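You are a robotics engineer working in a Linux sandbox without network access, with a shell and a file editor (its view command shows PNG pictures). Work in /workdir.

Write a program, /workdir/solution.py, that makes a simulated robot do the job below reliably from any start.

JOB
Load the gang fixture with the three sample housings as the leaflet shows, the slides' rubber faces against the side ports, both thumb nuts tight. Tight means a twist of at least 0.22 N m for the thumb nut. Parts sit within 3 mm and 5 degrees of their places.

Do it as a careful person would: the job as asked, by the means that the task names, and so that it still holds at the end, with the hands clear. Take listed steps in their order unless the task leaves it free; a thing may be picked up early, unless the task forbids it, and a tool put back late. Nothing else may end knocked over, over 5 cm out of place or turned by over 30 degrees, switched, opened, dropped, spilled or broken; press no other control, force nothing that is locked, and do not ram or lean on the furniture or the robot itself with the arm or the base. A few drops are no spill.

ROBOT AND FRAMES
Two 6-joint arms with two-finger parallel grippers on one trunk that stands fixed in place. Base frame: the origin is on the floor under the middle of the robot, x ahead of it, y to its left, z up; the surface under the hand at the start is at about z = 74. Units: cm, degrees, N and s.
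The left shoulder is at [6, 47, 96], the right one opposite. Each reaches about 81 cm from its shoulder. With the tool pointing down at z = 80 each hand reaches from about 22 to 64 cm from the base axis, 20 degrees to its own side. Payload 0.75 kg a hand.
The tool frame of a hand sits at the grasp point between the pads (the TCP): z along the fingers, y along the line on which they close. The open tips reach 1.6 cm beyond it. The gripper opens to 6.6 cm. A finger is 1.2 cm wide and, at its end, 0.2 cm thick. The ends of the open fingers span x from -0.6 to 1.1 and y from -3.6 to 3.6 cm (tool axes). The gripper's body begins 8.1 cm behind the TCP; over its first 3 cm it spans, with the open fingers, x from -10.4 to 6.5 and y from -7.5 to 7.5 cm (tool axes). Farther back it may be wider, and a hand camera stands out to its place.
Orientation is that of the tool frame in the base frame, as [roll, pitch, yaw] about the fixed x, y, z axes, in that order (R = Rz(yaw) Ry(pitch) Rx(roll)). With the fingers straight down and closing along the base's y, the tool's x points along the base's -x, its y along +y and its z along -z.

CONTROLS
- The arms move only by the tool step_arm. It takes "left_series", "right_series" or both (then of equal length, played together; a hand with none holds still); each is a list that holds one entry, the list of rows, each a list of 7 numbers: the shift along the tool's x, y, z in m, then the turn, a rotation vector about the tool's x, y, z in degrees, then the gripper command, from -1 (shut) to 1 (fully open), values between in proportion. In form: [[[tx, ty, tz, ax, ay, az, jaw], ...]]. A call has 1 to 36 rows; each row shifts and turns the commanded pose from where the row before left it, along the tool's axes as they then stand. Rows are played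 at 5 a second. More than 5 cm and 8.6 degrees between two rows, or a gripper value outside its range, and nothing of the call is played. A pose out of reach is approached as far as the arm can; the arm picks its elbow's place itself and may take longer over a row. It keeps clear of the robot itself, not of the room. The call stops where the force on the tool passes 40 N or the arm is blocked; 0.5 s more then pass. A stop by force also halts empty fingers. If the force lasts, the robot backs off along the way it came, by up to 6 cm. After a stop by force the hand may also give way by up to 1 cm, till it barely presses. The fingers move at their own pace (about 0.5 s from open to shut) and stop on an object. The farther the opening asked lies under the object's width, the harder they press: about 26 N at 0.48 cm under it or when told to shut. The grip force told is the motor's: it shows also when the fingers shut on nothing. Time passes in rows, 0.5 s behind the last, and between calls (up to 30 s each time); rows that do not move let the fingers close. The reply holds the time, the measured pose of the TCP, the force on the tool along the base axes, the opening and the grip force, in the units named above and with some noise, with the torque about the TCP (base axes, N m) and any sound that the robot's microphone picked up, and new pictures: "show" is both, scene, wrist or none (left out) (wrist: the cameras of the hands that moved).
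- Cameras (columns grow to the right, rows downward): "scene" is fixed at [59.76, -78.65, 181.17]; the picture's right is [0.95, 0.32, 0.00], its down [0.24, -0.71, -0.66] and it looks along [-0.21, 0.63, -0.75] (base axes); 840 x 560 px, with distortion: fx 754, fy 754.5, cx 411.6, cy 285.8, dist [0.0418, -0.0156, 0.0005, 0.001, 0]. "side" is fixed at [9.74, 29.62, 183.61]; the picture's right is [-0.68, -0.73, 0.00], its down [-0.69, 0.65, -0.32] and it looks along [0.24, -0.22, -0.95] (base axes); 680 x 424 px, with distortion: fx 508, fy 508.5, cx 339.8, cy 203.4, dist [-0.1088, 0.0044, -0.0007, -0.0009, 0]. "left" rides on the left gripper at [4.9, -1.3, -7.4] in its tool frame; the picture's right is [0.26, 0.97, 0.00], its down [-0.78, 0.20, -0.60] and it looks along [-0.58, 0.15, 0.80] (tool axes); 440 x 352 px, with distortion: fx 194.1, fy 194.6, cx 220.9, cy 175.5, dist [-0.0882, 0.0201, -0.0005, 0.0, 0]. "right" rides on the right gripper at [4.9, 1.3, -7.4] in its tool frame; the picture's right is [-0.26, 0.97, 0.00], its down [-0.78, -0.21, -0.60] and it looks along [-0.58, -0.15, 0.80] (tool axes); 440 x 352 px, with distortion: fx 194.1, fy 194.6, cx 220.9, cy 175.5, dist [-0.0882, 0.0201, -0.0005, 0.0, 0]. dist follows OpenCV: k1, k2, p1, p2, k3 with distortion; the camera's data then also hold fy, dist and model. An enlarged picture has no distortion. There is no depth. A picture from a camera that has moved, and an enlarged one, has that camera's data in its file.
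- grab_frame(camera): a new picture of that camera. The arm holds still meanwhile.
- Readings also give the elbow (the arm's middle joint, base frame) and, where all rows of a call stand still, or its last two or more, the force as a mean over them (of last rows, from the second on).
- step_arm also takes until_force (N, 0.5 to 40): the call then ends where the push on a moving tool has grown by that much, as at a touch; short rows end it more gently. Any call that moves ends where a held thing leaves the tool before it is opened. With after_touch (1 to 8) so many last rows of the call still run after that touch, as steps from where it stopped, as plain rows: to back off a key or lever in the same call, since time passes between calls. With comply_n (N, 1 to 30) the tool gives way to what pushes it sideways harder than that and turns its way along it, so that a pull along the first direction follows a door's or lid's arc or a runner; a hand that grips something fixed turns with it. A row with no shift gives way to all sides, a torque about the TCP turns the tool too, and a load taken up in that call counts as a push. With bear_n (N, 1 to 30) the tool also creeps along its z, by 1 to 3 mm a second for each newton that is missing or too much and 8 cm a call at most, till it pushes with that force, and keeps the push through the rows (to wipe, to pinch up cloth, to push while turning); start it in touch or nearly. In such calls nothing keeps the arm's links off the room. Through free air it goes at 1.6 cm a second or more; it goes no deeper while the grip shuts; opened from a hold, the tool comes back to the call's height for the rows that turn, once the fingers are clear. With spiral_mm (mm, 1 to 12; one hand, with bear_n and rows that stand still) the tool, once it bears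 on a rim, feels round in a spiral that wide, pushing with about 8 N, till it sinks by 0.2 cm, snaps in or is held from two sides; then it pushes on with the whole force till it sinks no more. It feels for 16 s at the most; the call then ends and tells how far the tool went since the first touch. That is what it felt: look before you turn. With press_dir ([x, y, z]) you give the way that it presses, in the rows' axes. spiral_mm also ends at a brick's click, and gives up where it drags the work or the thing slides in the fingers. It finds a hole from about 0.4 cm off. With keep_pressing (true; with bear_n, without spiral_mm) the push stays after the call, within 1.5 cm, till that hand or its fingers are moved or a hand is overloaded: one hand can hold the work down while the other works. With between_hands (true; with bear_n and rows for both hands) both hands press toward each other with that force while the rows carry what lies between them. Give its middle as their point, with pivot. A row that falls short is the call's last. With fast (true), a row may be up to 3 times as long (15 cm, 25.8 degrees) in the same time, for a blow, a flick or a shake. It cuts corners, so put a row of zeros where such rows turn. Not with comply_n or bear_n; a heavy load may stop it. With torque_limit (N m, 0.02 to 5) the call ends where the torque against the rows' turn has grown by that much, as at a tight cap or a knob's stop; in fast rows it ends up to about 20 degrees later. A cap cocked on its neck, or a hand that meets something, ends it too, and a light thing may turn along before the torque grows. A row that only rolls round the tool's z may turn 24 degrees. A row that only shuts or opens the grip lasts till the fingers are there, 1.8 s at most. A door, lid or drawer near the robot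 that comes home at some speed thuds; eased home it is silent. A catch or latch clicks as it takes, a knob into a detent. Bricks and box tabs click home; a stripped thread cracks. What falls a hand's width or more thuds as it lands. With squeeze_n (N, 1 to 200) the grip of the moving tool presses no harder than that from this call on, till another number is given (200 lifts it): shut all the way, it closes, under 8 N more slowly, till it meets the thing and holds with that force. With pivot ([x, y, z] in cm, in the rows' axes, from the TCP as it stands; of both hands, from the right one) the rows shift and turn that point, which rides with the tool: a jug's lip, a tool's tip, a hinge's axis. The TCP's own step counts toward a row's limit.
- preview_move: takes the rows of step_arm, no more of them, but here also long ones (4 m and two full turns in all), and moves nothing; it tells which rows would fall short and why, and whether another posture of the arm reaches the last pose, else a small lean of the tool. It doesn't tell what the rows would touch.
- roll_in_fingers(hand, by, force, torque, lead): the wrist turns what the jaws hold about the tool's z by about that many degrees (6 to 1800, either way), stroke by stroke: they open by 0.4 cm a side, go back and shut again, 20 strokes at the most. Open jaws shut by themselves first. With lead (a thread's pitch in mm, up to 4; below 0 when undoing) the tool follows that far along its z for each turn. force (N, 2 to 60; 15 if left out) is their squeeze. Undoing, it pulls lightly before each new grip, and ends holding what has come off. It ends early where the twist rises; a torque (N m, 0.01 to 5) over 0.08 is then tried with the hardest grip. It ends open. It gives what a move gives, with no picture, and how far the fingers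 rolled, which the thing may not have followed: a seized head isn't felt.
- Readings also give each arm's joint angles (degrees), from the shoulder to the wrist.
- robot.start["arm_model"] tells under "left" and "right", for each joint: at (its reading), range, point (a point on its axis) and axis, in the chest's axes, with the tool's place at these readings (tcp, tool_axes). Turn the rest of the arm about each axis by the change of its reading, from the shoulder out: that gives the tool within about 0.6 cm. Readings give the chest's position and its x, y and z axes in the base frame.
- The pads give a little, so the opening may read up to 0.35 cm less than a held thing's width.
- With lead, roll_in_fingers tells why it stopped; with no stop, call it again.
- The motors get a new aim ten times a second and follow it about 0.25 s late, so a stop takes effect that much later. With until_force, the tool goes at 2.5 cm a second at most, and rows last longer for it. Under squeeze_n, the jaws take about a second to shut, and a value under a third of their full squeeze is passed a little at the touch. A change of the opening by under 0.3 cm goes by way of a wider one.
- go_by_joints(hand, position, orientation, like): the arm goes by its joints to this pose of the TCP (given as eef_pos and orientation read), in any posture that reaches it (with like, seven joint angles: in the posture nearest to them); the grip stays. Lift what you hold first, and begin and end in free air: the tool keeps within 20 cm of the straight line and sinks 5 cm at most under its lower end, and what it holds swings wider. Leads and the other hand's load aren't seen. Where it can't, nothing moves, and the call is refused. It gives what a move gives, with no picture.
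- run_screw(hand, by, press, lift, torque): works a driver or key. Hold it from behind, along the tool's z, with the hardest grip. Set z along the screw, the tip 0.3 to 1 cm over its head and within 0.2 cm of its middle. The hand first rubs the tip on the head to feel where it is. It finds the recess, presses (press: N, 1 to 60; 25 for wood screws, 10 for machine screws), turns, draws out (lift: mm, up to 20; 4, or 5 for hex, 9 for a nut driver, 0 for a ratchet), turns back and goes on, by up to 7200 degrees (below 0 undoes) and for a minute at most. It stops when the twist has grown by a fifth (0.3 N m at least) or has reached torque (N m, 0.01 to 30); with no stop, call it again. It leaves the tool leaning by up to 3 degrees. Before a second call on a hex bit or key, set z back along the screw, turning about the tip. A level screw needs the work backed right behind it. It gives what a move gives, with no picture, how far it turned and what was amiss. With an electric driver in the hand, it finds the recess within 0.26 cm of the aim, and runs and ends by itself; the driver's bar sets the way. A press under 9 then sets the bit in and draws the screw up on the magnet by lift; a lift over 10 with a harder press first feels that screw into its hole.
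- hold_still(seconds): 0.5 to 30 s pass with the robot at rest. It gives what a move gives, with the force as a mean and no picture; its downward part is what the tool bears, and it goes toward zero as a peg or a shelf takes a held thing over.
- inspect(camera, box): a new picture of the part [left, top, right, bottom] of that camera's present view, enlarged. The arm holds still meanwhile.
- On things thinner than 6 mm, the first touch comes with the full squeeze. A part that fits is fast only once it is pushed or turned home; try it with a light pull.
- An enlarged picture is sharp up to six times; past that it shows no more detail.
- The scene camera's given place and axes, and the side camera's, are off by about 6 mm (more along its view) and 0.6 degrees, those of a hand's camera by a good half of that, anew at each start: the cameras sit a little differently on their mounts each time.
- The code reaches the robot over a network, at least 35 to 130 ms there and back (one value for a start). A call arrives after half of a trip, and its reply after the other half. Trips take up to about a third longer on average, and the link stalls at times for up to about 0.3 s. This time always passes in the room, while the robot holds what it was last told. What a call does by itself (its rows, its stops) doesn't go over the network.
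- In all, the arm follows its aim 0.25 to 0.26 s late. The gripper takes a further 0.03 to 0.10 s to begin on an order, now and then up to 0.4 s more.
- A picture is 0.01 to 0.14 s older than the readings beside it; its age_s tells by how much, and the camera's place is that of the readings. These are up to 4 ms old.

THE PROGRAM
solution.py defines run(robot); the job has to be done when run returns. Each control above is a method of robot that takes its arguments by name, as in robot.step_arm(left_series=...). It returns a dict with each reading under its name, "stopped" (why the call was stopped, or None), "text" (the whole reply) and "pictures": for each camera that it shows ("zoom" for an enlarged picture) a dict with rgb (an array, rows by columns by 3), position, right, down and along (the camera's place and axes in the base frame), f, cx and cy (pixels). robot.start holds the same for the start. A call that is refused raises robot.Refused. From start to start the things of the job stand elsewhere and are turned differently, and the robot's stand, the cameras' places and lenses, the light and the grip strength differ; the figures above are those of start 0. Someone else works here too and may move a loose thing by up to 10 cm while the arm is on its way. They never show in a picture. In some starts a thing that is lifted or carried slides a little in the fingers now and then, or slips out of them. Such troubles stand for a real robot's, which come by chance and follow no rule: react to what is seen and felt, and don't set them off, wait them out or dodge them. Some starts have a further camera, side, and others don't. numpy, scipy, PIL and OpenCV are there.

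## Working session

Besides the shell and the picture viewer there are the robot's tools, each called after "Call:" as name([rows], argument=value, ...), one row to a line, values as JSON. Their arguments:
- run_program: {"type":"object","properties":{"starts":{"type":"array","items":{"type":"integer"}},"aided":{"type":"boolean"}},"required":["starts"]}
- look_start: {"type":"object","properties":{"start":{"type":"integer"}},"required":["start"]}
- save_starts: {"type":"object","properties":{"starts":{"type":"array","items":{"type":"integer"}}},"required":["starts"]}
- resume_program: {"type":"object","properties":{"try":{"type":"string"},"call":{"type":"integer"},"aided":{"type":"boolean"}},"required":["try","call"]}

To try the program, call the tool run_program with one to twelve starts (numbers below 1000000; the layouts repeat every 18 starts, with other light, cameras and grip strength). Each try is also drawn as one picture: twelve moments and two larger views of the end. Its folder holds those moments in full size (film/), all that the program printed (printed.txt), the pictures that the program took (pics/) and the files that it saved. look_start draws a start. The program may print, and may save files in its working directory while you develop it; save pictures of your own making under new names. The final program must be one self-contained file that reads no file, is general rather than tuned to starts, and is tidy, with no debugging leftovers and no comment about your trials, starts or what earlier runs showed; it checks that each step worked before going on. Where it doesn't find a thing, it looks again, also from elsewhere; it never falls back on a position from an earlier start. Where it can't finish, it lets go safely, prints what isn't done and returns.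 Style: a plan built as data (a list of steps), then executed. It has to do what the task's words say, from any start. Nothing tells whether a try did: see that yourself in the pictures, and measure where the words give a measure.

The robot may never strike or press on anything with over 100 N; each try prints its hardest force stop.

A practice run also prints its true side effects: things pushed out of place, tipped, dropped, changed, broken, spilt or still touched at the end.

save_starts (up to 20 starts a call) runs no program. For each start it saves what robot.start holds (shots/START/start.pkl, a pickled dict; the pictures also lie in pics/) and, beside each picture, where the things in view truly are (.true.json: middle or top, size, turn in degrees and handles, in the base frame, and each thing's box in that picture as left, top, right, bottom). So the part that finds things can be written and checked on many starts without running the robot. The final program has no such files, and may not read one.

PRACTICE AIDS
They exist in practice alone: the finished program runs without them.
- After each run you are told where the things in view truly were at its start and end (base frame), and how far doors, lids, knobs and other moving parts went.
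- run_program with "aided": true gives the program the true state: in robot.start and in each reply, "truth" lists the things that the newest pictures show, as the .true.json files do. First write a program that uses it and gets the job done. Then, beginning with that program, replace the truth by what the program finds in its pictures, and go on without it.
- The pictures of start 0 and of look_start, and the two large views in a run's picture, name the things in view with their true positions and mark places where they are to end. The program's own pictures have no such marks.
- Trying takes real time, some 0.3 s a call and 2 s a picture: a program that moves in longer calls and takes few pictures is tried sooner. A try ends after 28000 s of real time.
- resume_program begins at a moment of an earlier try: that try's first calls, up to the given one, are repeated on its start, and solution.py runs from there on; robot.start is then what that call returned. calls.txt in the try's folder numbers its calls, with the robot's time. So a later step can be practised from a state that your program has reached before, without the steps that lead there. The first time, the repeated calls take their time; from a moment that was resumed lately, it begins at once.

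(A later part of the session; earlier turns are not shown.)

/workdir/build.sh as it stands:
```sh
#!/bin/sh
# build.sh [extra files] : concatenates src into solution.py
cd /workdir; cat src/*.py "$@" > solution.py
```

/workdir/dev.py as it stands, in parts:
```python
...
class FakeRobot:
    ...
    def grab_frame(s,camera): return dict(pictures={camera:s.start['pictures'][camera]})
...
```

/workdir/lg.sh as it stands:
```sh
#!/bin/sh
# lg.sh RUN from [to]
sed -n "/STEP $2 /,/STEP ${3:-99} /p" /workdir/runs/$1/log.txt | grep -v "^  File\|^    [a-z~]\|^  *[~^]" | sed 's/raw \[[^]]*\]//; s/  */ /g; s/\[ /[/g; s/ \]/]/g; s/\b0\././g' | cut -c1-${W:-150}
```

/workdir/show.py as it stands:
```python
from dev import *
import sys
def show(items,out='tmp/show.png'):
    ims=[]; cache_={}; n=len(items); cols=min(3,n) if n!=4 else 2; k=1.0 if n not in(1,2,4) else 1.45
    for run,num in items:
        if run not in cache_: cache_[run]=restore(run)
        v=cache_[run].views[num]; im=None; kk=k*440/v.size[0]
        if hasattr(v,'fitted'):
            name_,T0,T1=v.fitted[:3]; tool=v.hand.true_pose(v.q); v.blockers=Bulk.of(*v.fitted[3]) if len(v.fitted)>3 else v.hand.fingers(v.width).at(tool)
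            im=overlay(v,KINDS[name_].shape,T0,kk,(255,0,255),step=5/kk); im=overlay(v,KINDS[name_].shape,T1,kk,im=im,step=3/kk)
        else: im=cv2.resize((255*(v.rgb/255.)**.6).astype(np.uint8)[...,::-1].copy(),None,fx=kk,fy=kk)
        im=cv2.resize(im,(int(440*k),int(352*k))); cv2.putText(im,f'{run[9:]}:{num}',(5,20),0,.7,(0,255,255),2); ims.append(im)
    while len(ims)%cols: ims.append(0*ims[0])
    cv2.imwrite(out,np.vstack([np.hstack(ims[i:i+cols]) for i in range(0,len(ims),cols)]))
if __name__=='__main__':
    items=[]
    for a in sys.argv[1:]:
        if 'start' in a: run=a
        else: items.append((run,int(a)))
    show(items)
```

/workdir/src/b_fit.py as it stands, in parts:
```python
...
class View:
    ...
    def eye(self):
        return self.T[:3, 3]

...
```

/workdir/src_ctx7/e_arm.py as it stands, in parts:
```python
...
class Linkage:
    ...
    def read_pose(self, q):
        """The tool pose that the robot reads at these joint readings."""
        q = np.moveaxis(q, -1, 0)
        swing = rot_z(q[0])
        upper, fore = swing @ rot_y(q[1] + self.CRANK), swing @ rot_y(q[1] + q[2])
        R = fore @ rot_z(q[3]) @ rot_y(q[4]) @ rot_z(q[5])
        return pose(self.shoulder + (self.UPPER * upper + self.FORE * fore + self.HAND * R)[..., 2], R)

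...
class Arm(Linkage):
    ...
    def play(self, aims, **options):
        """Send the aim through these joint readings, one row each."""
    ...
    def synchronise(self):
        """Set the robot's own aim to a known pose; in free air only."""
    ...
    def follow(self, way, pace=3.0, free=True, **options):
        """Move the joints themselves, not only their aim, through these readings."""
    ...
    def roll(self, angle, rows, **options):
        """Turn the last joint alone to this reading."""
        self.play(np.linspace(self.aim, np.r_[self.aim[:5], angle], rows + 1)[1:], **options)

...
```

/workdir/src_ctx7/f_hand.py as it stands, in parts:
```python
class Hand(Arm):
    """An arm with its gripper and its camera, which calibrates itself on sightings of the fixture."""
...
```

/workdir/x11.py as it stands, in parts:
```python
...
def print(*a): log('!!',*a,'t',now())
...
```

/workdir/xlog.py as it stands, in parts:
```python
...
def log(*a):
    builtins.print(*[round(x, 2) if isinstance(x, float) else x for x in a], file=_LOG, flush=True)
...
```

```bash
cd /workdir; for s in 5 8 9 10 13 1 3 12 4 14; do echo "=== $s"; grep -E "^!!|^STEP|FAILED" runs/034_start$s/log.txt | awk '/^STEP/{st=$2; next} {print st": "$0}' | sed 's/!! //; s/load: //; s/fetch: //' | cut -c1-90 | tr '\n' '|'; echo; done
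```

```text
=== 5
4: the slide has slid in the fingers t 119.5|4: the slide has slid in the fingers t 188.3|4: the right arm was stopped: stopped in row 4 (right hand): the held thing left the tool;|4: a slide has left the fingers t 262.6|4: the slide has slid in the fingers t 316.5|4: the slide has slid in the fingers t 383.0|6: the left arm was stopped: stopped in row 11 (left hand): the held thing left the tool; |6: a housing has left the fingers t 538.4|8: no way to bring a housing to its seat t 821.1|8: no way to bring a housing to its seat t 826.5|8: no way to bring a housing to its seat t 829.8|8: no way to bring a housing to its seat t 833.0|8: no way to bring a housing to its seat t 836.1|8: no way to bring a housing to its seat t 839.1|8: no way to bring a housing to its seat t 842.0|8: no way to bring a housing to its seat t 845.3|8: FAILED|
=== 8
11: the slide has slid in the fingers t 409.0|12: the sleeve has slid in the fingers t 461.2|13: the sleeve has slid in the fingers t 514.6|
=== 9
4: the slide has slid in the fingers t 214.2|4: the left arm was stopped: stopped in row 1 (left hand): the held thing left the tool; t|4: a slide has left the fingers t 276.6|11: the slide has slid in the fingers t 744.9|11: the right slide does not go in t 936.7|15: a nipple is not where it was t 1196.9|16: the nipple has slid in the fingers t 1296.6|17: a nipple lies the other way round t 1328.5|21: tighten: the left arm was stopped: stopped in row 36 (left hand): the held thing left |22: tighten: the right arm was stopped: stopped in row 8 (right hand): the force on the to|
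=== 10
19: a nut is not on its stud t 731.8|20: no way to bring a nut to its seat t 948.0|20: no way to bring a nut to its seat t 952.2|20: no way to bring a nut to its seat t 956.1|20: no way to bring a nut to its seat t 960.6|20: no way to bring a nut to its seat t 965.0|20: no way to bring a nut to its seat t 968.9|20: no way to bring a nut to its seat t 973.4|20: no way to bring a nut to its seat t 977.6|20: FAILED|
=== 13
11: the slide has slid in the fingers t 646.4|11: the slide has slid in the fingers t 660.3|17: a nipple lies the other way round t 943.3|17: a nipple is not where it was t 979.7|
=== 1
7: a housing is not where it was t 179.8|9: the middle slide does not go in t 657.9|9: a slide is not where it was t 680.1|9: the slide has slid in the fingers t 760.7|9: the left arm was stopped: stopped in row 4 (left hand): the held thing left the tool; t|9: a slide has left the fingers t 931.3|9: a slide is not to be found t 1111.7|9: the left arm was stopped: stopped in row 9 (left hand): the arm was blocked (upper arm |9: a slide is not to be found t 1471.4|11: no way to bring a slide to its seat t 1911.6|11: no way to bring a slide to its seat t 1920.7|11: no way to bring a slide to its seat t 1929.0|11: no way to bring a slide to its seat t 1937.6|11: no way to bring a slide to its seat t 1946.2|11: no way to bring a slide to its seat t 1954.5|11: no way to bring a slide to its seat t 1963.1|11: no way to bring a slide to its seat t 1971.7|11: FAILED|
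=== 3
3: the left arm was stopped: stopped in row 6 (left hand): the held thing left the tool; t|3: a bar has left the fingers t 18.8|12: a sleeve is not where it was t 563.1|13: the sleeve has slid in the fingers t 714.7|13: the sleeve has slid in the fingers t 727.4|13: the sleeve is not seen in the fingers t 735.3|13: a sleeve is not where it was t 761.5|13: a sleeve is not where it was put t 881.1|13: a sleeve is not to be found t 1027.0|13: a sleeve is not to be found t 1198.6|13: a sleeve is not to be found t 1375.2|13: FAILED|
=== 12
6: the left arm was stopped: stopped in row 9 (left hand): the held thing left the tool; t|6: a housing has left the fingers t 45.9|7: the housing has slid in the fingers t 224.5|8: no way to bring a housing to its seat t 245.4|8: no way to bring a housing to its seat t 250.1|8: no way to bring a housing to its seat t 253.0|8: no way to bring a housing to its seat t 256.2|8: no way to bring a housing to its seat t 259.2|8: no way to bring a housing to its seat t 262.3|8: no way to bring a housing to its seat t 265.3|8: no way to bring a housing to its seat t 268.2|8: FAILED|
=== 4
24: tighten: the right hand has met something t 1066.0|
=== 14
9: the middle slide does not go in t 489.8|16: the right arm was stopped: stopped in row 11 (right hand): the held thing left the too|16: a nipple has left the fingers t 1016.6|17: a nipple lies the other way round t 1089.4|19: a nut is not on its stud t 1246.7|19: the left arm was stopped: stopped in row 11 (left hand): the arm was blocked (upper ar|20: no way to bring a nut to its seat t 1736.2|20: no way to bring a nut to its seat t 1740.2|20: no way to bring a nut to its seat t 1744.6|20: no way to bring a nut to its seat t 1749.2|20: no way to bring a nut to its seat t 1753.6|20: no way to bring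 a nut to its seat t 1758.1|20: no way to bring a nut to its seat t 1762.6|20: no way to bring a nut to its seat t 1767.0|20: FAILED|
```

```bash
cd /workdir && W=170 ./lg.sh 034_start12 6 7 | head -40; grep -n "left the tool" runs/034_start*/log.txt | cut -c1-330
```

```text
STEP 6 load right housing t 28.0 cpu 4.6 MB 144
 carry left housing [9.44 33.26 .] to right housing [-1.5 -9. 2.2] sweep None tilt 8 yaw 90 w 3.08 cost .78 t 28.0
 look 3 housing 0 [-. .01 -.1 -.18 .07 .23] .67 449 1.34
 look 3 housing 1 [. .01 -.11 -.31 .08 .25] .68 455 .74
 line up [.02 -.02 .06]
 width 3.14 3.08 [.02 -.06 .06]
 TRUTH housing centre [1.9 35.5 2.5] believed [9.46 33.28 5.08] foot -.3 yaw 169.0 tilt 93
 TRUTH housing centre [8. 24. 5.2] believed [9.46 33.28 5.08] foot .0 yaw -178.0 tilt 0
 TRUTH housing centre [4.2 44.1 5.1] believed [9.46 33.28 5.08] foot -1.4 yaw -18.0 tilt 11
!! load: the left arm was stopped: stopped in row 9 (left hand): the held thing left the tool; the commanded pose is now the measured one t 44.8
!! a housing has left the fingers t 45.9
 candidate housing [7.95 24. -.13] 2 .47 .71 395 .85 False
 candidate housing [7.94 23.99 -.12] 1 .47 .73 420 .87 False
 search housing 8 [.0, .0, .0, .48] [.17 .09 .98 8.08 18.79 15.39]
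 candidate housing [7.95 23.96 -.09] 1 .56 .7 667 .87 False
 candidate housing [7.81 23.74 .34] -1 .64 .6 630 .79 False
 search housing 14 [.0, .0, .0, .0, .44] [-.02 .08 1. 9.14 19.02 15.34]
 candidate housing [7.93 23.98 -.08] 1 .63 .65 597 .84 False
 candidate housing [.43 29.4 2.66] 167 .47 .57 304 .71 True
 candidate housing [.66 30.22 2.43] -12 .68 .71 381 .92 True
 search housing 28 [.92] [.21 .98 . .68 30.22 2.55]
 TRUTH housing centre [1.9 35.5 2.5] believed [1.79 35.28 2.55] foot -.3 yaw 169.0 tilt 93
 TRUTH housing centre [4.2 44.1 5.1] believed [1.79 35.28 2.55] foot -1.4 yaw -18.0 tilt 11
 TRUTH housing centre [8. 24. 5.2] believed [1.79 35.28 2.55] foot .0 yaw -178.0 tilt 0
 carry left housing [7.93 24.12 .] to right housing [-1.5 -9. 2.2] sweep None tilt 8 yaw 90 w 3.08 cost .79 t 145.4
 look 17 housing 0 [.02 -.06 -.09 -.15 .12 .07] .65 442 1.15
 look 17 housing 1 [.02 -.06 -.1 -.25 .14 .08] .65 442 .57
 line up [.03 .05 .03]
 width 3.12 3.08 [-.03 .05 .04]
 look 18 housing 0 [.13 .01 -.03 -.04 .07 -.23] .69 392 .96
 look 18 housing 1 [.13 .01 -.03 -.09 .08 -.24] .69 393 .07
 look 19 fixture 0 [.02 -.01 .02 -.1 .03 -.24] .85 740 .49
 line up [-.01 .04 .04 -.01 .1 .05]
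 insert .9 [.06 .03 -1.38] [.7, -.7, .7]
 insert .9 [.14 .03 -.55] [-.6, 1.7, .9]
 insert .9 [-. .08 -.05] [1.2, .2, 6.5]
 look 20 fixture 0 [.01 .02 .03 -.14 .01 -.27] .81 1010 .87
 look 20 housing 0 [-.01 -.09 .05 .11 .12 -.11] .74 336 .37
 put off .1 .2
 TRUTH housing centre [-1.4 -9.1 7.4] believed [-1.48 -9. 7.38] foot 2.2 yaw 180.0 tilt 0
runs/034_start1/log.txt:442:!! load: the left arm was stopped: stopped in row 4 (left hand): the held thing left the tool; the commanded pose is now the measured one t 930.3
runs/034_start12/log.txt:23:!! load: the left arm was stopped: stopped in row 9 (left hand): the held thing left the tool; the commanded pose is now the measured one t 44.8
runs/034_start14/log.txt:549:!! load: the right arm was stopped: stopped in row 11 (right hand): the held thing left the tool; the commanded pose is now the measured one t 1014.4
runs/034_start3/log.txt:8:!! fetch: the left arm was stopped: stopped in row 6 (left hand): the held thing left the tool; the commanded pose is now the measured one t 17.6
runs/034_start5/log.txt:99:!! fetch: the right arm was stopped: stopped in row 4 (right hand): the held thing left the tool; the commanded pose is now the measured one t 260.2
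runs/034_start5/log.txt:216:!! load: the left arm was stopped: stopped in row 11 (left hand): the held thing left the tool; the commanded pose is now the measured one t 537.2
runs/034_start9/log.txt:118:!! fetch: the left arm was stopped: stopped in row 1 (left hand): the held thing left the tool; the commanded pose is now the measured one t 275.6
runs/034_start9/log.txt:823:!! tighten: the left arm was stopped: stopped in row 36 (left hand): the held thing left the tool; the commanded pose is now the measured one t 1790.2
```

View /workdir/runs/034_start12/film.png

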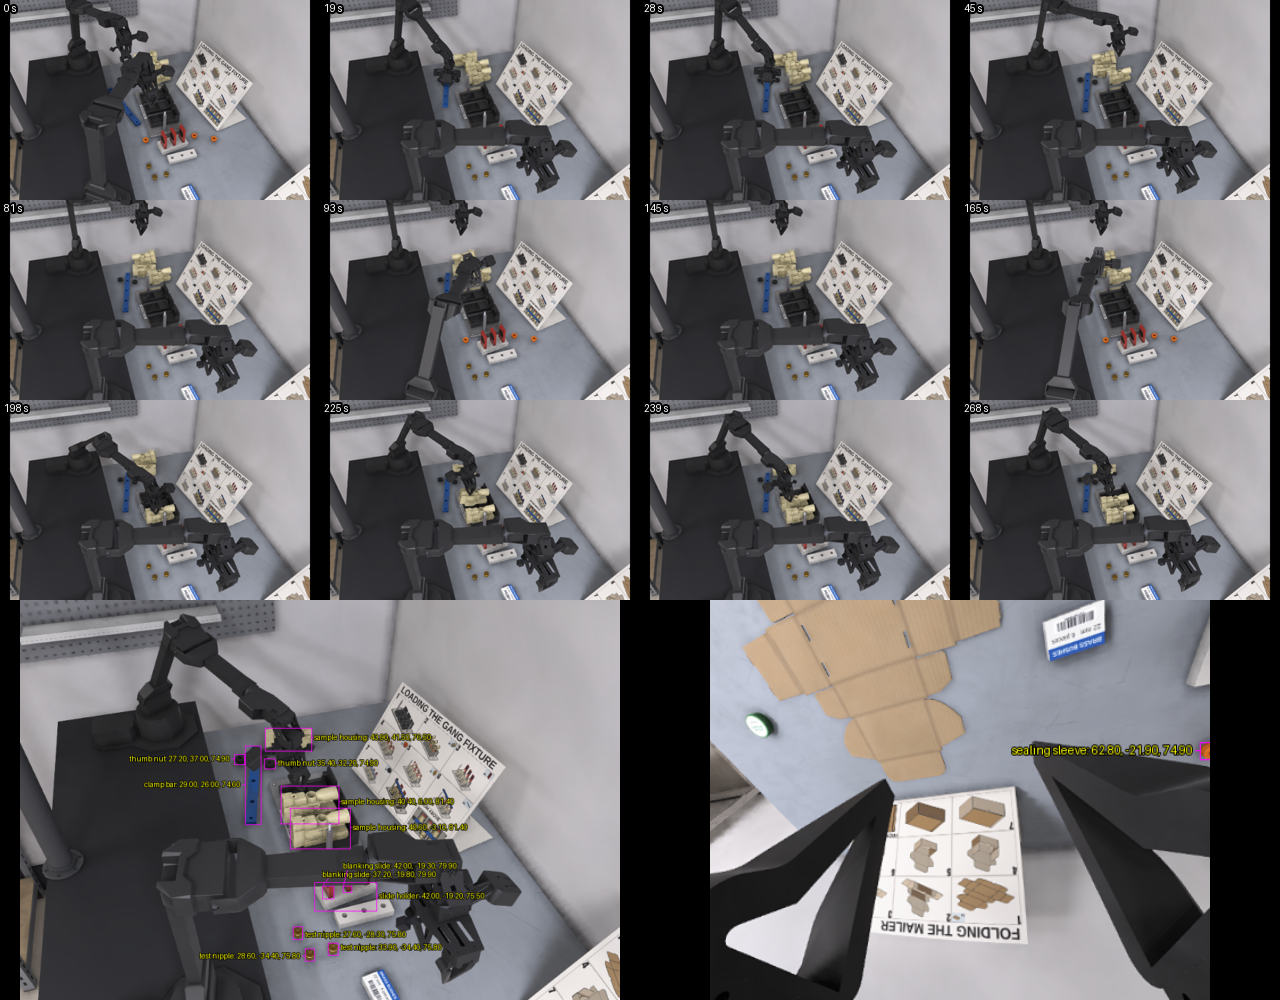

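```bash
cd /workdir && for x in 12:44.8 1:930.3 14:1014.4 3:17.6 5:260.2 5:537.2 9:275.6; do s=${x%:*}; t=${x#*:}; echo "== $x"; awk -v t=$t '$2>t-14 && $2<=t+0.1' runs/034_start$s/calls.txt | cut -c1-110 | tail -5; done; head -3 runs/034_start12/calls.txt
```

```text
== 12:44.8
28 40.1 s step_arm
29 40.9 s step_arm
30 42.2 s step_arm
31 44.8 s step_arm
32 44.9 s grab_frame
== 1:930.3
580 926.5 s step_arm
581 927.4 s step_arm
582 928.8 s step_arm
583 930.3 s step_arm
584 930.3 s grab_frame
== 14:1014.4
737 1009.4 s step_arm
738 1010.2 s step_arm
739 1011.5 s step_arm
740 1014.4 s step_arm
741 1014.5 s grab_frame
== 3:17.6
10 13.0 s step_arm
11 13.9 s step_arm
12 15.4 s step_arm
13 17.6 s step_arm
14 17.7 s grab_frame
== 5:260.2
104 255.6 s step_arm
105 257.1 s step_arm
106 257.9 s step_arm
107 260.2 s step_arm
108 260.3 s grab_frame
== 5:537.2
221 531.9 s step_arm
222 532.7 s step_arm
223 534.2 s step_arm
224 537.2 s step_arm
225 537.3 s grab_frame
== 9:275.6
107 272.4 s step_arm
108 273.2 s step_arm
109 274.6 s step_arm
110 275.6 s step_arm
111 275.6 s grab_frame
1 0.1 s grab_frame
2 0.2 s grab_frame
3 1.7 s go_by_joints
```

```bash
cd /workdir && W=140 ./lg.sh 034_start10 19 20 | grep -v candidate | head -48 | tail -34; echo; W=140 ./lg.sh 034_start14 19 20 | grep -v candidate | head -46 | tail -30
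```

```text
 look 68 nut 0 [.14 .05 -.04 -. -. -.] .65 191 .35
 look 68 nut 1 [.14 .05 -.06 .01 -.04 -.01] .66 195 .12
 line up [-.03 -.02 -.06]
 width 3.31 3.28 [-.05 .02 .02]
 look 69 nut 0 [-.06 -.06 .03 -.01 -.02 .] .74 216 .52
 look 70 fixture 0 [.12 .06 .05 -.05 -.07 .08] .89 209 1.22
 short .21 -.8
 short .27 .8
 line up [-.04 .01 .54]
 stroke 142.3 .4 [-.71 -15.15 18.03] .1 3.25 None
 short .32 2.4
 line up [-.16 -.19 .21]
 line up [-.08 -.01 -.04]
 TRUTH nut centre [-.4 -21.8 .9] believed [-1.03 -15.5 15.38] foot .0 yaw 108.0 tilt 180
 TRUTH nut centre [-16.1 35.1 .9] believed [-1.03 -15.5 15.38] foot .0 yaw -8.0 tilt 0
!! load: a nut is not on its stud t 731.8
 search nut 8 [.8, .8, 1.08, .47] [1. -. . -.41 -13.32 4.85]
 TRUTH nut centre [-.4 -21.8 .9] believed [.49 -13.32 4.85] foot .0 yaw 108.0 tilt 180
 TRUTH nut centre [-16.1 35.1 .9] believed [.49 -13.32 4.85] foot .0 yaw -8.0 tilt 0
 carry left nut [-16. 35.08 .] to None [-20.5 -5.5 .] sweep None tilt 0 yaw 90 w 3.28 cost 10.62 t 732.9
 look 73 nut 0 [-.05 .15 -.3 -. .03 .] .68 213 6.54
 look 73 nut 1 [-.03 .15 -.37 .02 .04 .03] .71 222 3.46
 line up [-.03 -.04 -.]
 width 3.28 3.28 [-.02 -.01 .01]
 look 74 nut 0 [.04 .02 -.02 -. -.01 -.] .77 202 .3
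 line up [. -.02 -.14]
 set down [-.07 .13 .11]
 look 75 nut 0 [.09 -.25 -.08 . . -.] .7 201 1.29
 look 75 nut 1 [.1 -.26 -.11 -.04 -.05 -.02] .73 209 .46
 TRUTH nut centre [-20.3 -5.8 .9] believed [-20.41 -5.75 .82] foot .0 yaw -52.0 tilt 0
 carry right nut [-20.41 -5.75 -.08] to right nut [-1.03 -15.5 14.48] sweep None tilt 1 yaw 90 w 3.28 cost 3.83 t 759.4
 look 76 nut 0 [.1 .01 -.03 .01 -. .] .67 195 .15
 look 76 nut 1 [.11 .02 -.05 .07 -.08 -.] .74 215 .13
 line up [-.08 .09 -.01]

 look 102 nut 0 [.03 -.05 .01 .05 -.02 -.01] .77 219 .62
 look 103 fixture 0 [.03 .02 -.04 -.01 -.01 .] .9 329 .23
 line up [-.01 -.13 .06]
 short .39 2.1
 line up [.1 .04 .08]
 line up [.04 .06 .06]
 insert .9 [-.22 -.03 -.03] [15.3, 9.2, .8]
 stroke 158.3 .44 [-.79 -15.15 17.34] .1 3.27 None
 line up [.11 .05 .56]
 line up [-.01 -.04 .47]
 short .28 .7
 short .24 2.0
 short .3 -1.7
 line up [-. .05 -.3]
 line up [.14 -.02 -.02]
 TRUTH nut centre [-20.4 26.2 .9] believed [-1.03 -15.5 15.38] foot .0 yaw 55.0 tilt 0
 TRUTH nut centre [34.1 -49.5 .9] believed [-1.03 -15.5 15.38] foot .0 yaw -83.0 tilt 0
!! load: a nut is not on its stud t 1246.7
 search nut 8 [.64, .0, .0, .37] [.09 -1. . .12 -20.46 1.65]
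 search nut 14 [.0, .66, .78, .34] [.05 1. . -6.26 -6.43 4.85]
 search nut 28 [.0, .0, .59, .78, .26] [.01 1. . -2.04 -6.37 4.87]
 TRUTH nut centre [-20.4 26.2 .9] believed [-1.03 -15.5 15.38] foot .0 yaw 55.0 tilt 0
 TRUTH nut centre [34.1 -49.5 .9] believed [-1.03 -15.5 15.38] foot .0 yaw -83.0 tilt 0
!! load: the left arm was stopped: stopped in row 11 (left hand): the arm was blocked (upper arm on something outside); the commanded pose i
 search nut 8 [.0, .0, .77, .0] [.04 -1. . -3.16 -12.33 4.87]
 search nut 14 [.71, .0, .78, .42] [-.2 .98 . -.92 -14.09 4.92]
 search nut 28 [.79, .0, .0, .0, .39] [. . -1. 1.15 -22.61 1.8]
 search nut 99 [.7] [. -. -1. 1.09 -22.69 1.8]
 TRUTH nut centre [34.1 -49.5 .9] believed [1.09 -22.69 .9] foot .0 yaw -83.0 tilt 0
 TRUTH nut centre [-20.4 26.2 .9] believed [1.09 -22.69 .9] foot .0 yaw 55.0 tilt 0
```

```bash
cd /workdir && for s in 10 14 8 4; do echo == $s; W=120 ./lg.sh 034_start$s 19 20 | grep -B3 -A0 "stroke" | grep -v look | tail -19 | cut -c1-100 | tr '\n' '|'; echo; done; grep -n "" runs/034_start10/calls.txt | awk '$2>706 && $2<733' | tr '\n' ' '; ls runs/034_start10 | tr '\n' ' '
```

```text
== 10
 line up [.2 .25 .27]| trim [.04 .03 -.08]| insert .9 [.03 .02 -.07] [11.4, 9.5, 3.0]| stroke 141.9 .39 [-.94 -15.41 16.63] .06 3.21 None| short .28 -.2| line up [.03 -.07 -.03]| stroke 329.6 1.31 [-.9 -15.44 16.07] .1 3.2 None|--| line up [.11 .04 .63]| short .25 1.6| line up [.09 .1 -.08]| stroke 329.3 2.22 [-.99 -15.53 16.17] .1 3.16 None| line up [.2 .08 .14]| stroke 329.4 3.14 [-1.04 -15.59 15.96] .14 3.17 None| line up [-.1 -.01 -.09]| stroke 329.6 4.06 [-.89 -15.39 16.19] .1 3.19 None| short .4 -1.3| line up [.02 .08 .12]| stroke 329.8 4.97 [-.94 -15.43 15.96] .1 3.18 None|
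== 14
 stroke 158.3 .44 [-.79 -15.15 17.34] .1 3.27 None|--| line up [.03 -.05 -.09]| insert .9 [-.01 -.14 -.07] [14.8, 9.1, 1.9]| stroke 157.8 .44 [-1.11 -15.6 16.58] .09 3.25 None| line up [.18 .18 .37]| line up [-.07 -.04 -.07]| stroke 328.8 1.35 [-1. -15.48 16.42] .12 3.21 None| line up [.15 . .22]| stroke 329.0 2.27 [-1.1 -15.59 15.8] .08 3.18 None| line up [.23 .03 .01]| line up [-.12 -.17 -.01]| stroke 328.8 3.18 [-.96 -15.37 16.4] .14 3.24 None| line up [-.11 .03 -.09]| stroke 329.3 4.09 [-1.04 -15.5 16.51] .13 3.21 None| line up [.06 -.04 .76]| line up [.13 .15 .49]| line up [.01 -.14 -.17]| stroke 329.1 5.01 [-1.04 -15.48 16.43] .1 3.22 None|
== 8
 line up [.02 -.03 -.09]| insert .9 [-.05 .02 .1] [12.2, 12.0, 1.6]| stroke 163.5 .45 [-1. -15.61 16.39] .13 3.3 None|--| line up [-.03 -.02 -.37]| short .21 .9| line up [.07 -.01 .03]| stroke 329.7 1.37 [-1.01 -15.65 16.05] .11 3.24 None| line up [-.12 -.15 -.13]| stroke 329.9 2.29 [-.95 -15.53 16.5] .05 3.2 None| line up [-.07 -.11 .13]| stroke 329.5 3.2 [-.96 -15.56 15.82] .11 3.19 None| line up [-.05 -.01 .01]| stroke 329.4 4.12 [-1.02 -15.6 16.26] .12 3.2 None| stroke 329.3 5.03 [-1.05 -15.69 16.19] .1 3.2 None|
== 4
 line up [-.01 .18 .]| line up [-.05 .01 -.02]| insert .9 [-.08 -.06 .02] [1.9, 2.3, 2.5]| stroke 163.9 .46 [-1.01 -15.67 16.45] .11 3.18 None| stroke 329.2 1.37 [-1. -15.62 16.] .12 3.18 None| line up [.01 . .03]| stroke 329.4 2.28 [-.95 -15.53 16.12] .11 3.17 None| stroke 329.0 3.2 [-.97 -15.54 15.98] .15 3.17 None| line up [.06 .07 .06]| stroke 330.5 4.12 [-.99 -15.59 16.03] .14 3.19 None| line up [.07 .02 -.05]| stroke 330.5 5.03 [-1.01 -15.6 16.29] .14 3.18 None|
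477:477 706.2 s inspect 478:478 707.9 s step_arm 479:479 709.5 s step_arm 480:480 710.3 s step_arm 481:481 711.1 s step_arm 482:482 719.0 s step_arm 483:483 720.0 s step_arm 484:484 723.7 s step_arm 485:485 725.1 s step_arm 486:486 726.7 s step_arm 487:487 727.9 s step_arm 488:488 729.3 s step_arm 489:489 730.9 s step_arm 490:490 731.8 s step_arm 491:491 731.9 s grab_frame 492:492 732.9 s step_arm calls.txt film film.png log.txt pics printed.txt solution.py state.pkl step10.pkl step11.pkl step12.pkl step13.pkl step14.pkl step15.pkl step16.pkl step17.pkl step18.pkl step19.pkl step20.pkl step3.pkl step4.pkl step5.pkl step6.pkl step7.pkl step8.pkl step9.pkl views.pkl 
```

```bash
cd /workdir && cp solution.py tmp/sol034.py && cat > solution.py <<'E'
import numpy as np
F=open('log.txt','w')
def show(r):
    print(r['t'],r['right_eef_pos'],r['right_orientation'],r['right_joint angles'],r['right_contact_force'],r['right_ft_torque'],r['right_width'],r['stopped'] if 'stopped' in r else '',file=F,flush=True)
def run(robot):
    show(robot.start)
    for k in range(6):
        show(robot.step_arm(right_series=[[[0,0,0,0,0,-3.95*-1,-1]]*6],torque_limit=0.3))
    r=robot.grab_frame(camera='right'); r=robot.grab_frame(camera='scene')
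    print([x for x in r['truth'] if 'nut' in x['name']],file=F,flush=True)
E
```

```text
(no output)
```

Call:
resume_program(try="034_start10", call=481, aided=true)

```text
start 10: the program ran to its end; ended at 722 s after 8 calls; force stops 0; side effects: fx nut is still touched; picture: runs/035_start10/film.png
truly, at the start (base frame, cm): sample housing middle [49.6, 29.8, 79.2], turned -169.0 degrees; blanking slide middle [37.1, -17.6, 79.9], turned -100.0 degrees; sealing sleeve middle [40.3, -29.1, 74.9], turned 8.0 degrees; test nipple middle [30.8, -20.2, 75.8], turned 77.0 degrees; sample housing middle [56.6, 39.2, 79.2], turned 176.0 degrees; blanking slide middle [41.9, -18.4, 79.9], turned -100.0 degrees; sealing sleeve middle [30.2, 8.7, 74.9], turned -161.0 degrees; test nipple middle [58.4, -37.9, 75.8], turned 26.0 degrees; sample housing middle [55.4, 50.5, 79.2], turned -178.0 degrees; blanking slide middle [46.6, -19.2, 79.9], turned -100.0 degrees; sealing sleeve middle [31.0, -13.5, 74.9], turned -3.0 degrees; test nipple middle [66.4, -5.8, 75.8], turned -77.0 degrees; clamp bar middle [36.4, 7.6, 74.6], turned -93.0 degrees; thumb nut middle [34.0, 30.3, 74.9], turned 18.0 degrees; thumb nut middle [35.9, 41.1, 74.9], turned -8.0 degrees; slide holder middle [41.9, -18.4, 75.5], turned -100.0 degrees
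truly, at the end (base frame, cm): sample housing middle [50.6, -2.9, 81.4], turned -180.0 degrees; blanking slide middle [59.3, 10.5, 77.6], turned -150.0 degrees; sealing sleeve middle [51.0, -2.9, 84.3], turned -82.0 degrees; test nipple middle [51.1, 15.0, 85.8], turned 167.0 degrees; sample housing middle [50.6, 15.0, 81.4], turned -180.0 degrees; blanking slide middle [58.6, -3.0, 81.5], turned -90.0 degrees; sealing sleeve middle [51.1, 15.0, 84.3], turned -100.0 degrees; test nipple middle [50.9, 5.8, 85.8], turned 11.0 degrees; sample housing middle [50.4, 5.9, 81.4], turned -180.0 degrees; blanking slide middle [58.6, 6.0, 81.5], turned -90.0 degrees; sealing sleeve middle [50.9, 5.9, 84.3], turned 60.0 degrees; test nipple middle [51.4, -2.7, 86.2], turned -79.0 degrees; clamp bar middle [51.2, 5.4, 89.3], turned -90.0 degrees; thumb nut middle [51.4, -9.0, 90.9], turned 176.0 degrees; thumb nut middle [35.9, 41.1, 74.9], turned -8.0 degrees; slide holder middle [41.9, -18.4, 75.5], turned -100.0 degrees
truly, parts that move: brown mailer left inner wall turns from 90 (shut) to 0 (open) degrees: 0 at the start, 0 to 0 on the way, 0 at the end
```

```bash
cd /workdir && cat runs/035_start10/log.txt | cut -c1-260
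```

```text
711.2 [51.29, -8.94, 91.64] [-175.8, 4.4, -160.9] [41.9, 58.6, 0.0, 22.0, -5.6, 97.1, 22.1] [6.1, 6.0, 3.7] [0.03, 0.11, 0.02] 3.32 None
713.0 [51.2, -8.97, 91.99] [-178.0, 5.8, 175.6] [42.0, 57.7, 0.0, 23.0, -5.6, 96.8, 45.7] [-8.5, -8.0, -1.8] [0.05, -0.06, 0.07] 3.32 None
714.7 [51.29, -8.9, 91.69] [179.2, 6.3, 151.7] [42.0, 57.3, 0.0, 24.4, -5.7, 95.4, 69.5] [9.6, 7.9, 4.4] [-0.05, 0.13, 0.06] 3.32 None
716.5 [51.23, -9.02, 92.14] [176.8, 5.6, 127.8] [42.0, 57.3, 0.0, 23.5, -5.8, 96.4, 93.2] [-9.1, -8.2, -2.4] [0.09, -0.03, 0.06] 3.32 None
718.3 [51.28, -8.93, 91.87] [174.8, 3.8, 104.2] [42.0, 57.5, 0.0, 23.6, -5.7, 96.0, 116.8] [-2.9, -2.6, -1.2] [0.09, -0.02, 0.09] 3.32 None
720.2 [51.27, -8.89, 92.04] [173.8, 1.3, 80.7] [42.0, 57.9, 0.0, 22.5, -5.7, 96.7, 140.4] [1.7, 2.2, 0.7] [-0.07, 0.02, 0.03] 3.32 None
721.9 [51.29, -8.91, 91.67] [173.7, -1.3, 57.2] [42.0, 57.2, 0.0, 24.7, -5.8, 95.2, 164.2] [11.5, 9.6, 3.5] [-0.02, 0.13, 0.09] 3.32 None
[{'name': 'thumb nut', 'centre': [51.4, -9.0, 90.9], 'size': [3.4, 3.4, 1.8], 'yaw': 176.0, 'tilt': 3, 'foot_top_z': [89.8, 91.9]}, {'name': 'thumb nut', 'centre': [35.9, 41.1, 74.9], 'size': [3.4, 3.4, 1.8], 'yaw': -8.0, 'tilt': 0, 'foot_top_z': [74.0, 75.8]}
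```

```bash
cd /workdir && W=150 ./lg.sh 034_start3 13 14 | grep -v candidate | head -75
```

```text
STEP 13 load middle sleeve t 641.6 cpu 92.44 MB 206
 carry left sleeve [-21.06 -9.12 .] to middle sleeve [-.97 . 9.3] sweep None tilt 28 yaw 90 w 2.8 cost 3.14 t 641.6
 look 57 sleeve 0 [.09 .06 .07 -.03 -.01 -.] .87 282 .47
 line up [-. .04 -.08]
 width 2.61 2.8 [.03 .08 -.05]
 look 58 sleeve 0 [-. .02 .04 -.04 -.04 .02] .87 288 .15
 look 59 housing 0 [.08 -.12 .06 -.01 -.01 .] .28 43 1.3
 short .44 -1.3
 short .26 .6
 line up [-.03 .02 .08]
 insert .9 [-.17 .13 -.7] [3.3, -2.1, -2.6]
 trim [-.18 .19 -1.31]
 insert .9 [-.24 .36 -.94] [1.5, -2.2, .3]
 insert 1.3 [-.38 .5 -.91] [-8.1, 7.9, 6.7]
 look 60 sleeve 0 [. . . -.02 .06 .04] .89 295 .02
 look 61 housing 0 [.17 -.11 . -.01 -.01 -.] .44 64 1.77
 line up [. -.15 .25]
 line up [-.03 .21 .07]
 line up [-.16 .08 .32]
 line up [.11 -.03 -.16]
 line up [.07 -.03 .3]
 insert .9 [-.12 .03 -.81] [1.8, -1.7, 7.5]
 insert 1.3 [-.35 .05 -.51] [-8.0, 8.4, 4.9]
 trim [-.22 -.04 -.61]
 insert .9 [-.39 -.01 -.49] [7.7, -6.6, 8.6]
 insert 1.3 [-.45 .02 -.34] [-5.7, 8.1, 5.7]
 insert 1.7 [-.48 .06 -.33] [-6.9, 8.1, 7.1]
 look 62 housing 0 [.12 -.08 .02 -.01 -. -.] .56 41 1.01
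 look 62 sleeve 0 [.32 -.1 .16 .01 .09 .] .9 161 3.99
 put off .37 .09
 TRUTH sleeve centre [-1. . 10.3] believed [-.65 -.1 10.38] foot 9.3 yaw 61.0 tilt 0
 carry left sleeve [-.65 -.1 9.46] to middle sleeve [-.97 . 9.3] sweep None tilt 28 yaw 90 w 2.8 cost 4.02 t 701.3
 look 63 sleeve 0 [-.01 -.03 -.01 -.01 -.01 .] .81 306 .02
 line up [.19 -.12 .02]
 line up [.14 -.12 .77]
 width 2.91 2.8 [.26 -.17 .55]
 look 64 sleeve 0 [-.08 .02 .11 .01 -.06 -.03] .45 179 .9
 look 64 sleeve 1 [-.26 .06 .2 -.84 -2.85 -.03] .8 330 .45
 TRUTH sleeve centre [-1.9 .3 13.1] believed [-1.66 .32 13.16] foot 12.1 yaw 60.0 tilt 1
 TRUTH sleeve centre [-1.1 9.1 10.3] believed [-1.66 .32 13.16] foot 9.3 yaw 169.0 tilt 0
 TRUTH sleeve centre [-20.7 -30.2 .9] believed [-1.66 .32 13.16] foot .0 yaw 163.0 tilt 0
!! load: the sleeve has slid in the fingers t 714.7
 carry left sleeve [-1.63 .33 12.24] to None [-20.5 -8.5 .] sweep None tilt 25 yaw 90 w 2.8 cost 10.17 t 721.9
 look 65 sleeve 0 [-.03 -.01 .01 .03 -.05 -.06] .36 134 .14
 look 65 sleeve 1 [-.01 -.01 .04 4.92 3.22 .08] .68 255 .57
 TRUTH sleeve centre [-19.2 -9. 8.] believed [-19.13 -8.99 8.12] foot 7.0 yaw 12.0 tilt 2
 TRUTH sleeve centre [-20.7 -30.2 .9] believed [-19.13 -8.99 8.12] foot .0 yaw 163.0 tilt 0
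 TRUTH sleeve centre [-1.1 9.1 10.3] believed [-19.13 -8.99 8.12] foot 9.3 yaw 169.0 tilt 0
!! load: the sleeve has slid in the fingers t 727.4
 carry left sleeve [-19.15 -8.96 7.19] to middle sleeve [-.97 . 9.3] sweep None tilt 31 yaw 90 w 2.8 cost 3.28 t 730.9
 look 66 sleeve 0 [.04 .01 .1 -.01 .01 .01] .22 73 .56
 look 66 sleeve 1 [-.69 .32 -.26 .41 2.18 .09] .36 145 2.52
 TRUTH sleeve centre [-2.1 -.3 13.6] believed [-1.65 -.29 14.09] foot 11.7 yaw 56.0 tilt 37
 TRUTH sleeve centre [-1.1 9.1 10.3] believed [-1.65 -.29 14.09] foot 9.3 yaw 169.0 tilt 0
 TRUTH sleeve centre [-20.7 -30.2 .9] believed [-1.65 -.29 14.09] foot .0 yaw 163.0 tilt 0
!! load: the sleeve is not seen in the fingers t 735.3
 carry left sleeve [-1.66 -.28 13.16] to None [11. 29. .] sweep None tilt 31 yaw 90 w 2.8 cost 10.71 t 739.2
 look 67 sleeve 0 [-.02 .12 .1 -.02 .03 .03] .3 103 2.7
 look 67 sleeve 1 [-.27 .04 -.6 .36 4.24 -.09] .35 116 1.59
 line up [-.04 .05 -.13]
 set down [-.4 .16 -.56]
 set down [-.49 .15 -.52]
 set down [-.57 .21 -.5]
 look 68 sleeve 0 [-.16 -.07 -.15 -. .01 -.] .27 95 2.02
 look 68 sleeve 1 [.76 -.45 .14 .03 -.04 -.] .42 141 1.72
 TRUTH sleeve centre [11.5 28.5 1.3] believed [11. 29. .93] foot -.5 yaw 81.0 tilt 64
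 TRUTH sleeve centre [-1.1 9.1 10.3] believed [11. 29. .93] foot 9.3 yaw 169.0 tilt 0
 TRUTH sleeve centre [-20.7 -30.2 .9] believed [11. 29. .93] foot .0 yaw 163.0 tilt 0
!! load: a sleeve is not where it was t 761.5
 search sleeve 8 [.0, .62] [-.01 -.07 1. 11.91 28.6 -.34]
 search sleeve 14 [.78, .0, .61] [.88 .48 . 10.77 27.86 1.4]
 search sleeve 28 [.82] [.94 .33 . 10.71 28.06 1.4]
 TRUTH sleeve centre [11.5 28.5 1.3] believed [11.58 28.37 1.4] foot -.5 yaw 81.0 tilt 64
 TRUTH sleeve centre [-1.1 9.1 10.3] believed [11.58 28.37 1.4] foot 9.3 yaw 169.0 tilt 0
 TRUTH sleeve centre [-20.7 -30.2 .9] believed [11.58 28.37 1.4] foot .0 yaw 163.0 tilt 0
```

```bash
cd /workdir && cat > x14.py <<'E'
def run(robot):
    h=Hand(robot,'right'); h.synchronise()
    def row(tag): log(tag,'aim',h.aim,'d',h.q-h.aim,'z',round(h.read_pose(h.q)[2,3],2),np.array(h.reply['right_contact_force']))
    for q in ([20,50,22,0,100,0],[20,44,34,0,94,0]):
        q=np.array(q,float); h.sag=np.zeros(6)
        h.follow([q-[0,4,0,0,0,0],q],free=False); h.play([q]); row('at')
        for k in range(2): h.play([q]*10); row('hold')
        for k in range(4): h.roll(24*(k+1),6); row('roll')
        for k in range(4): h.roll(96-24*(k+1),6,torque_limit=.3); row('rollT')
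        for j,d in ((1,.3),(2,.25)):
            for k in [1,2,3,4,5,6,5,4,3,2,1,0,-1,0]:
                h.play([q+d*k*np.eye(6)[j]]); log('j',j,k,(h.q-q)[[1,2,4]])
E
./build.sh xlog.py x14.py; python3 show.py 034_start3 59 61 62 63
```

```text
(no output)
```

Call:
run_program(starts=[10], aided=true)

```text
start 10: the program ran to its end; ended at 92 s after 82 calls; force stops 0; side effects: none; picture: runs/036_start10/film.png
truly, at the start (base frame, cm): sample housing middle [49.6, 29.8, 79.2], turned -169.0 degrees; blanking slide middle [37.1, -17.6, 79.9], turned -100.0 degrees; sealing sleeve middle [40.3, -29.1, 74.9], turned 8.0 degrees; test nipple middle [30.8, -20.2, 75.8], turned 77.0 degrees; sample housing middle [56.6, 39.2, 79.2], turned 176.0 degrees; blanking slide middle [41.9, -18.4, 79.9], turned -100.0 degrees; sealing sleeve middle [30.2, 8.7, 74.9], turned -161.0 degrees; test nipple middle [58.4, -37.9, 75.8], turned 26.0 degrees; sample housing middle [55.4, 50.5, 79.2], turned -178.0 degrees; blanking slide middle [46.6, -19.2, 79.9], turned -100.0 degrees; sealing sleeve middle [31.0, -13.5, 74.9], turned -3.0 degrees; test nipple middle [66.4, -5.8, 75.8], turned -77.0 degrees; clamp bar middle [36.4, 7.6, 74.6], turned -93.0 degrees; thumb nut middle [34.0, 30.3, 74.9], turned 18.0 degrees; thumb nut middle [35.9, 41.1, 74.9], turned -8.0 degrees; slide holder middle [41.9, -18.4, 75.5], turned -100.0 degrees
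truly, at the end (base frame, cm): sample housing middle [49.6, 29.8, 79.2], turned -169.0 degrees; blanking slide middle [37.1, -17.6, 79.9], turned -100.0 degrees; sealing sleeve middle [40.3, -29.1, 74.9], turned 8.0 degrees; test nipple middle [30.8, -20.2, 75.8], turned 77.0 degrees; sample housing middle [56.6, 39.2, 79.2], turned 176.0 degrees; blanking slide middle [41.9, -18.4, 79.9], turned -100.0 degrees; sealing sleeve middle [30.2, 8.7, 74.9], turned -161.0 degrees; test nipple middle [58.4, -37.9, 75.8], turned 26.0 degrees; sample housing middle [55.4, 50.5, 79.2], turned -178.0 degrees; blanking slide middle [46.6, -19.2, 79.9], turned -100.0 degrees; sealing sleeve middle [31.0, -13.5, 74.9], turned -3.0 degrees; test nipple middle [66.4, -5.8, 75.8], turned -77.0 degrees; clamp bar middle [36.4, 7.6, 74.6], turned -93.0 degrees; thumb nut middle [34.0, 30.3, 74.9], turned 18.0 degrees; thumb nut middle [35.9, 41.1, 74.9], turned -8.0 degrees; nipple holder middle [54.0, -27.0, 75.0], turned -90.0 degrees
```

View /workdir/tmp/show.png

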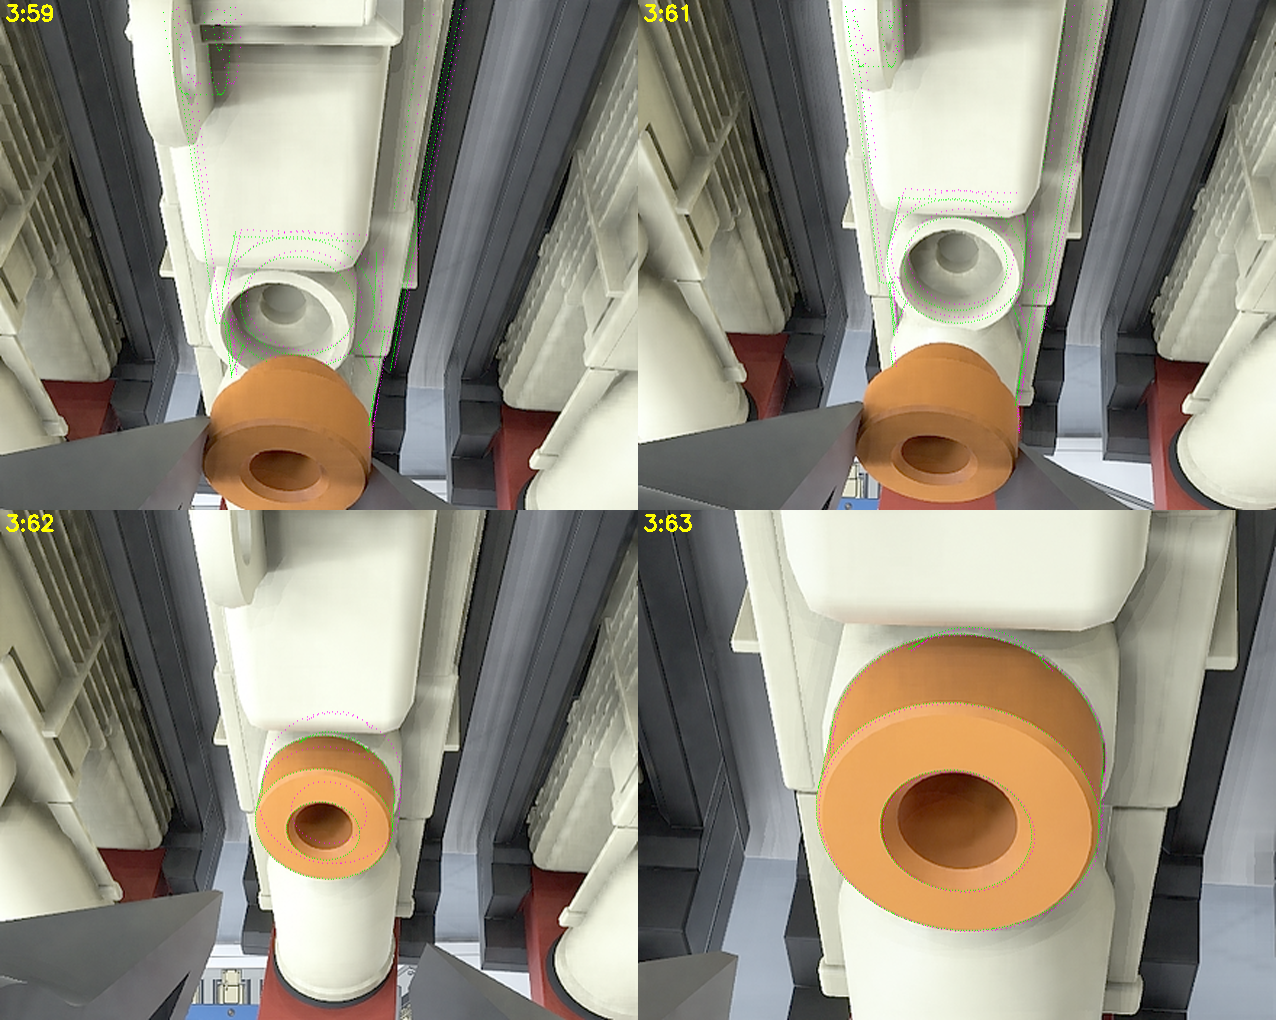

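```bash
cd /workdir && sed 's/  */ /g; s/\[ /[/g; s/ \]/]/g; s/\b0\././g' runs/036_start10/log.txt | sed 's/aim \[[^]]*\]//' | awk '/^j/{printf "%s|", $0; next} {print}'
```

```text
at  d [-.17 2.52 -2.8 -.09 1.98 .] z 99.05 [-9.1 -3.3 -2.]
hold  d [-.11 2.64 -3.12 -.2 2.13 .] z 99.1 [-7.3 -3.1 -1.6]
hold  d [-.09 2.69 -3.22 -.2 2.18 .] z 99.1 [-7. -3. -1.1]
roll  d [-.1 2.12 .41 -. -.1 -.5] z 97.81 [14.9 4.5 1.1]
roll  d [-.1 1.53 1.31 . -.23 -.4] z 97.93 [-2.5 -.7 -1.5]
roll  d [-.1 1.55 -.78 -.1 .96 -.4] z 98.99 [-10.3 -3.7 -2.8]
roll  d [-.1 1.53 .84 .1 -.18 -.5] z 98.18 [-5.5 -1.4 -3.6]
rollT  d [-.1 1.82 -.68 . .82 .3] z 98.67 [-6.5 -3.3 -2.5]
rollT  d [-.07 1.56 .61 -.09 .15 .3] z 98.26 [1.2 .5 -1.]
rollT  d [-.06 2.05 -1.81 -.09 1.53 .6] z 99.02 [-9.8 -3.4 -1.9]
rollT  d [-.07 1.9 .8 .01 -. .3] z 97.82 [-.4 .8 -2.9]
j 1 1 [1.87 -.38 .85]|j 1 2 [1.75 1.14 -.4]|j 1 3 [1.85 .32 .36]|j 1 4 [1.88 .72 -.25]|j 1 5 [2.9 -.75 1.08]|j 1 6 [2.82 .55 -.14]|j 1 5 [2.94 -.43 .8]|j 1 4 [3.55 -2.19 1.56]|j 1 3 [2.45 1.48 -.6]|j 1 2 [2.62 -1.4 1.37]|j 1 1 [2.5 -.04 .3]|j 1 0 [2.15 .19 .32]|j 1 -1 [2.07 -.27 .78]|j 1 0 [1.9 .83 -.25]|j 2 1 [1.45 1.91 -.84]|j 2 2 [1.49 1.52 -.26]|j 2 3 [2.02 -1.23 1.71]|j 2 4 [1.92 .4 .56]|j 2 5 [1.98 .68 .89]|j 2 6 [1.96 .71 .85]|j 2 5 [1.95 .69 .83]|j 2 4 [2.05 -.4 1.44]|j 2 3 [1.94 .41 .56]|j 2 2 [1.87 1.32 -.35]|j 2 1 [1.95 .72 .27]|j 2 0 [2.34 -1.78 1.39]|j 2 -1 [2.09 .3 -.1]|j 2 0 [1.79 .83 .16]|at  d [-.01 1.06 1.29 -.1 -.09 .1] z 98.1 [-7.6 -2.2 -3.5]
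hold  d [-.02 1.07 1.19 -.11 -.09 .1] z 98.15 [-6.4 -3.1 -2.4]
hold  d [-.01 1.07 1.11 -.1 -.07 .1] z 98.19 [-3.9 -1.5 -2.1]
roll  d [-.04 1.07 .22 -.11 .24 -.5] z 98.67 [-5.6 -2.5 -1.6]
roll  d [-.05 1.25 -.02 -.02 .42 -.5] z 98.62 [-1.7 -.9 -.3]
roll  d [-.04 1.25 -.09 -.02 .45 -.6] z 98.66 [-1.3 . .6]
roll  d [-.03 1.26 -.32 -.11 .71 -.4] z 98.76 [-10. -5.1 -2.7]
rollT  d [-.03 1.29 .25 -.01 .47 .2] z 98.43 [-11. -4.1 -3.8]
rollT  d [-.03 1.25 .71 -.01 -.06 .3] z 98.23 [3.6 1.6 1.2]
rollT  d [-.04 1.29 -.09 .09 .63 .2] z 98.61 [-4. -.9 .1]
rollT  d [-.01 1.28 .49 -.2 .2 .3] z 98.31 [-6.8 -2.5 -2.5]
j 1 1 [1.23 .51 -.14]|j 1 2 [1.28 .6 .02]|j 1 3 [2.26 -.5 .93]|j 1 4 [2.4 -.39 .31]|j 1 5 [2.69 -.26 .76]|j 1 6 [2.67 .39 -.09]|j 1 5 [2.69 .38 .08]|j 1 4 [2.68 .29 .1]|j 1 3 [2.7 -.57 1.11]|j 1 2 [2.65 -.3 .34]|j 1 1 [2.64 -.19 .26]|j 1 0 [2.66 -.29 .74]|j 1 -1 [2.63 -.5 .84]|j 1 0 [2.46 -.45 .39]|j 2 1 [2.14 .29 .13]|j 2 2 [2.06 .52 .75]|j 2 3 [2.02 .53 .49]|j 2 4 [1.61 2.31 -.6]|j 2 5 [1.59 2.22 -.06]|j 2 6 [1.64 1.7 .27]|j 2 5 [1.58 1.64 .06]|j 2 4 [1.59 1.21 .42]|j 2 3 [1.58 1.23 .05]|j 2 2 [1.59 .8 .41]|j 2 1 [1.64 -.27 .89]|j 2 0 [1.66 -.58 .96]|j 2 -1 [1.68 -1.31 1.21]|j 2 0 [1.64 -.8 .63]|
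```

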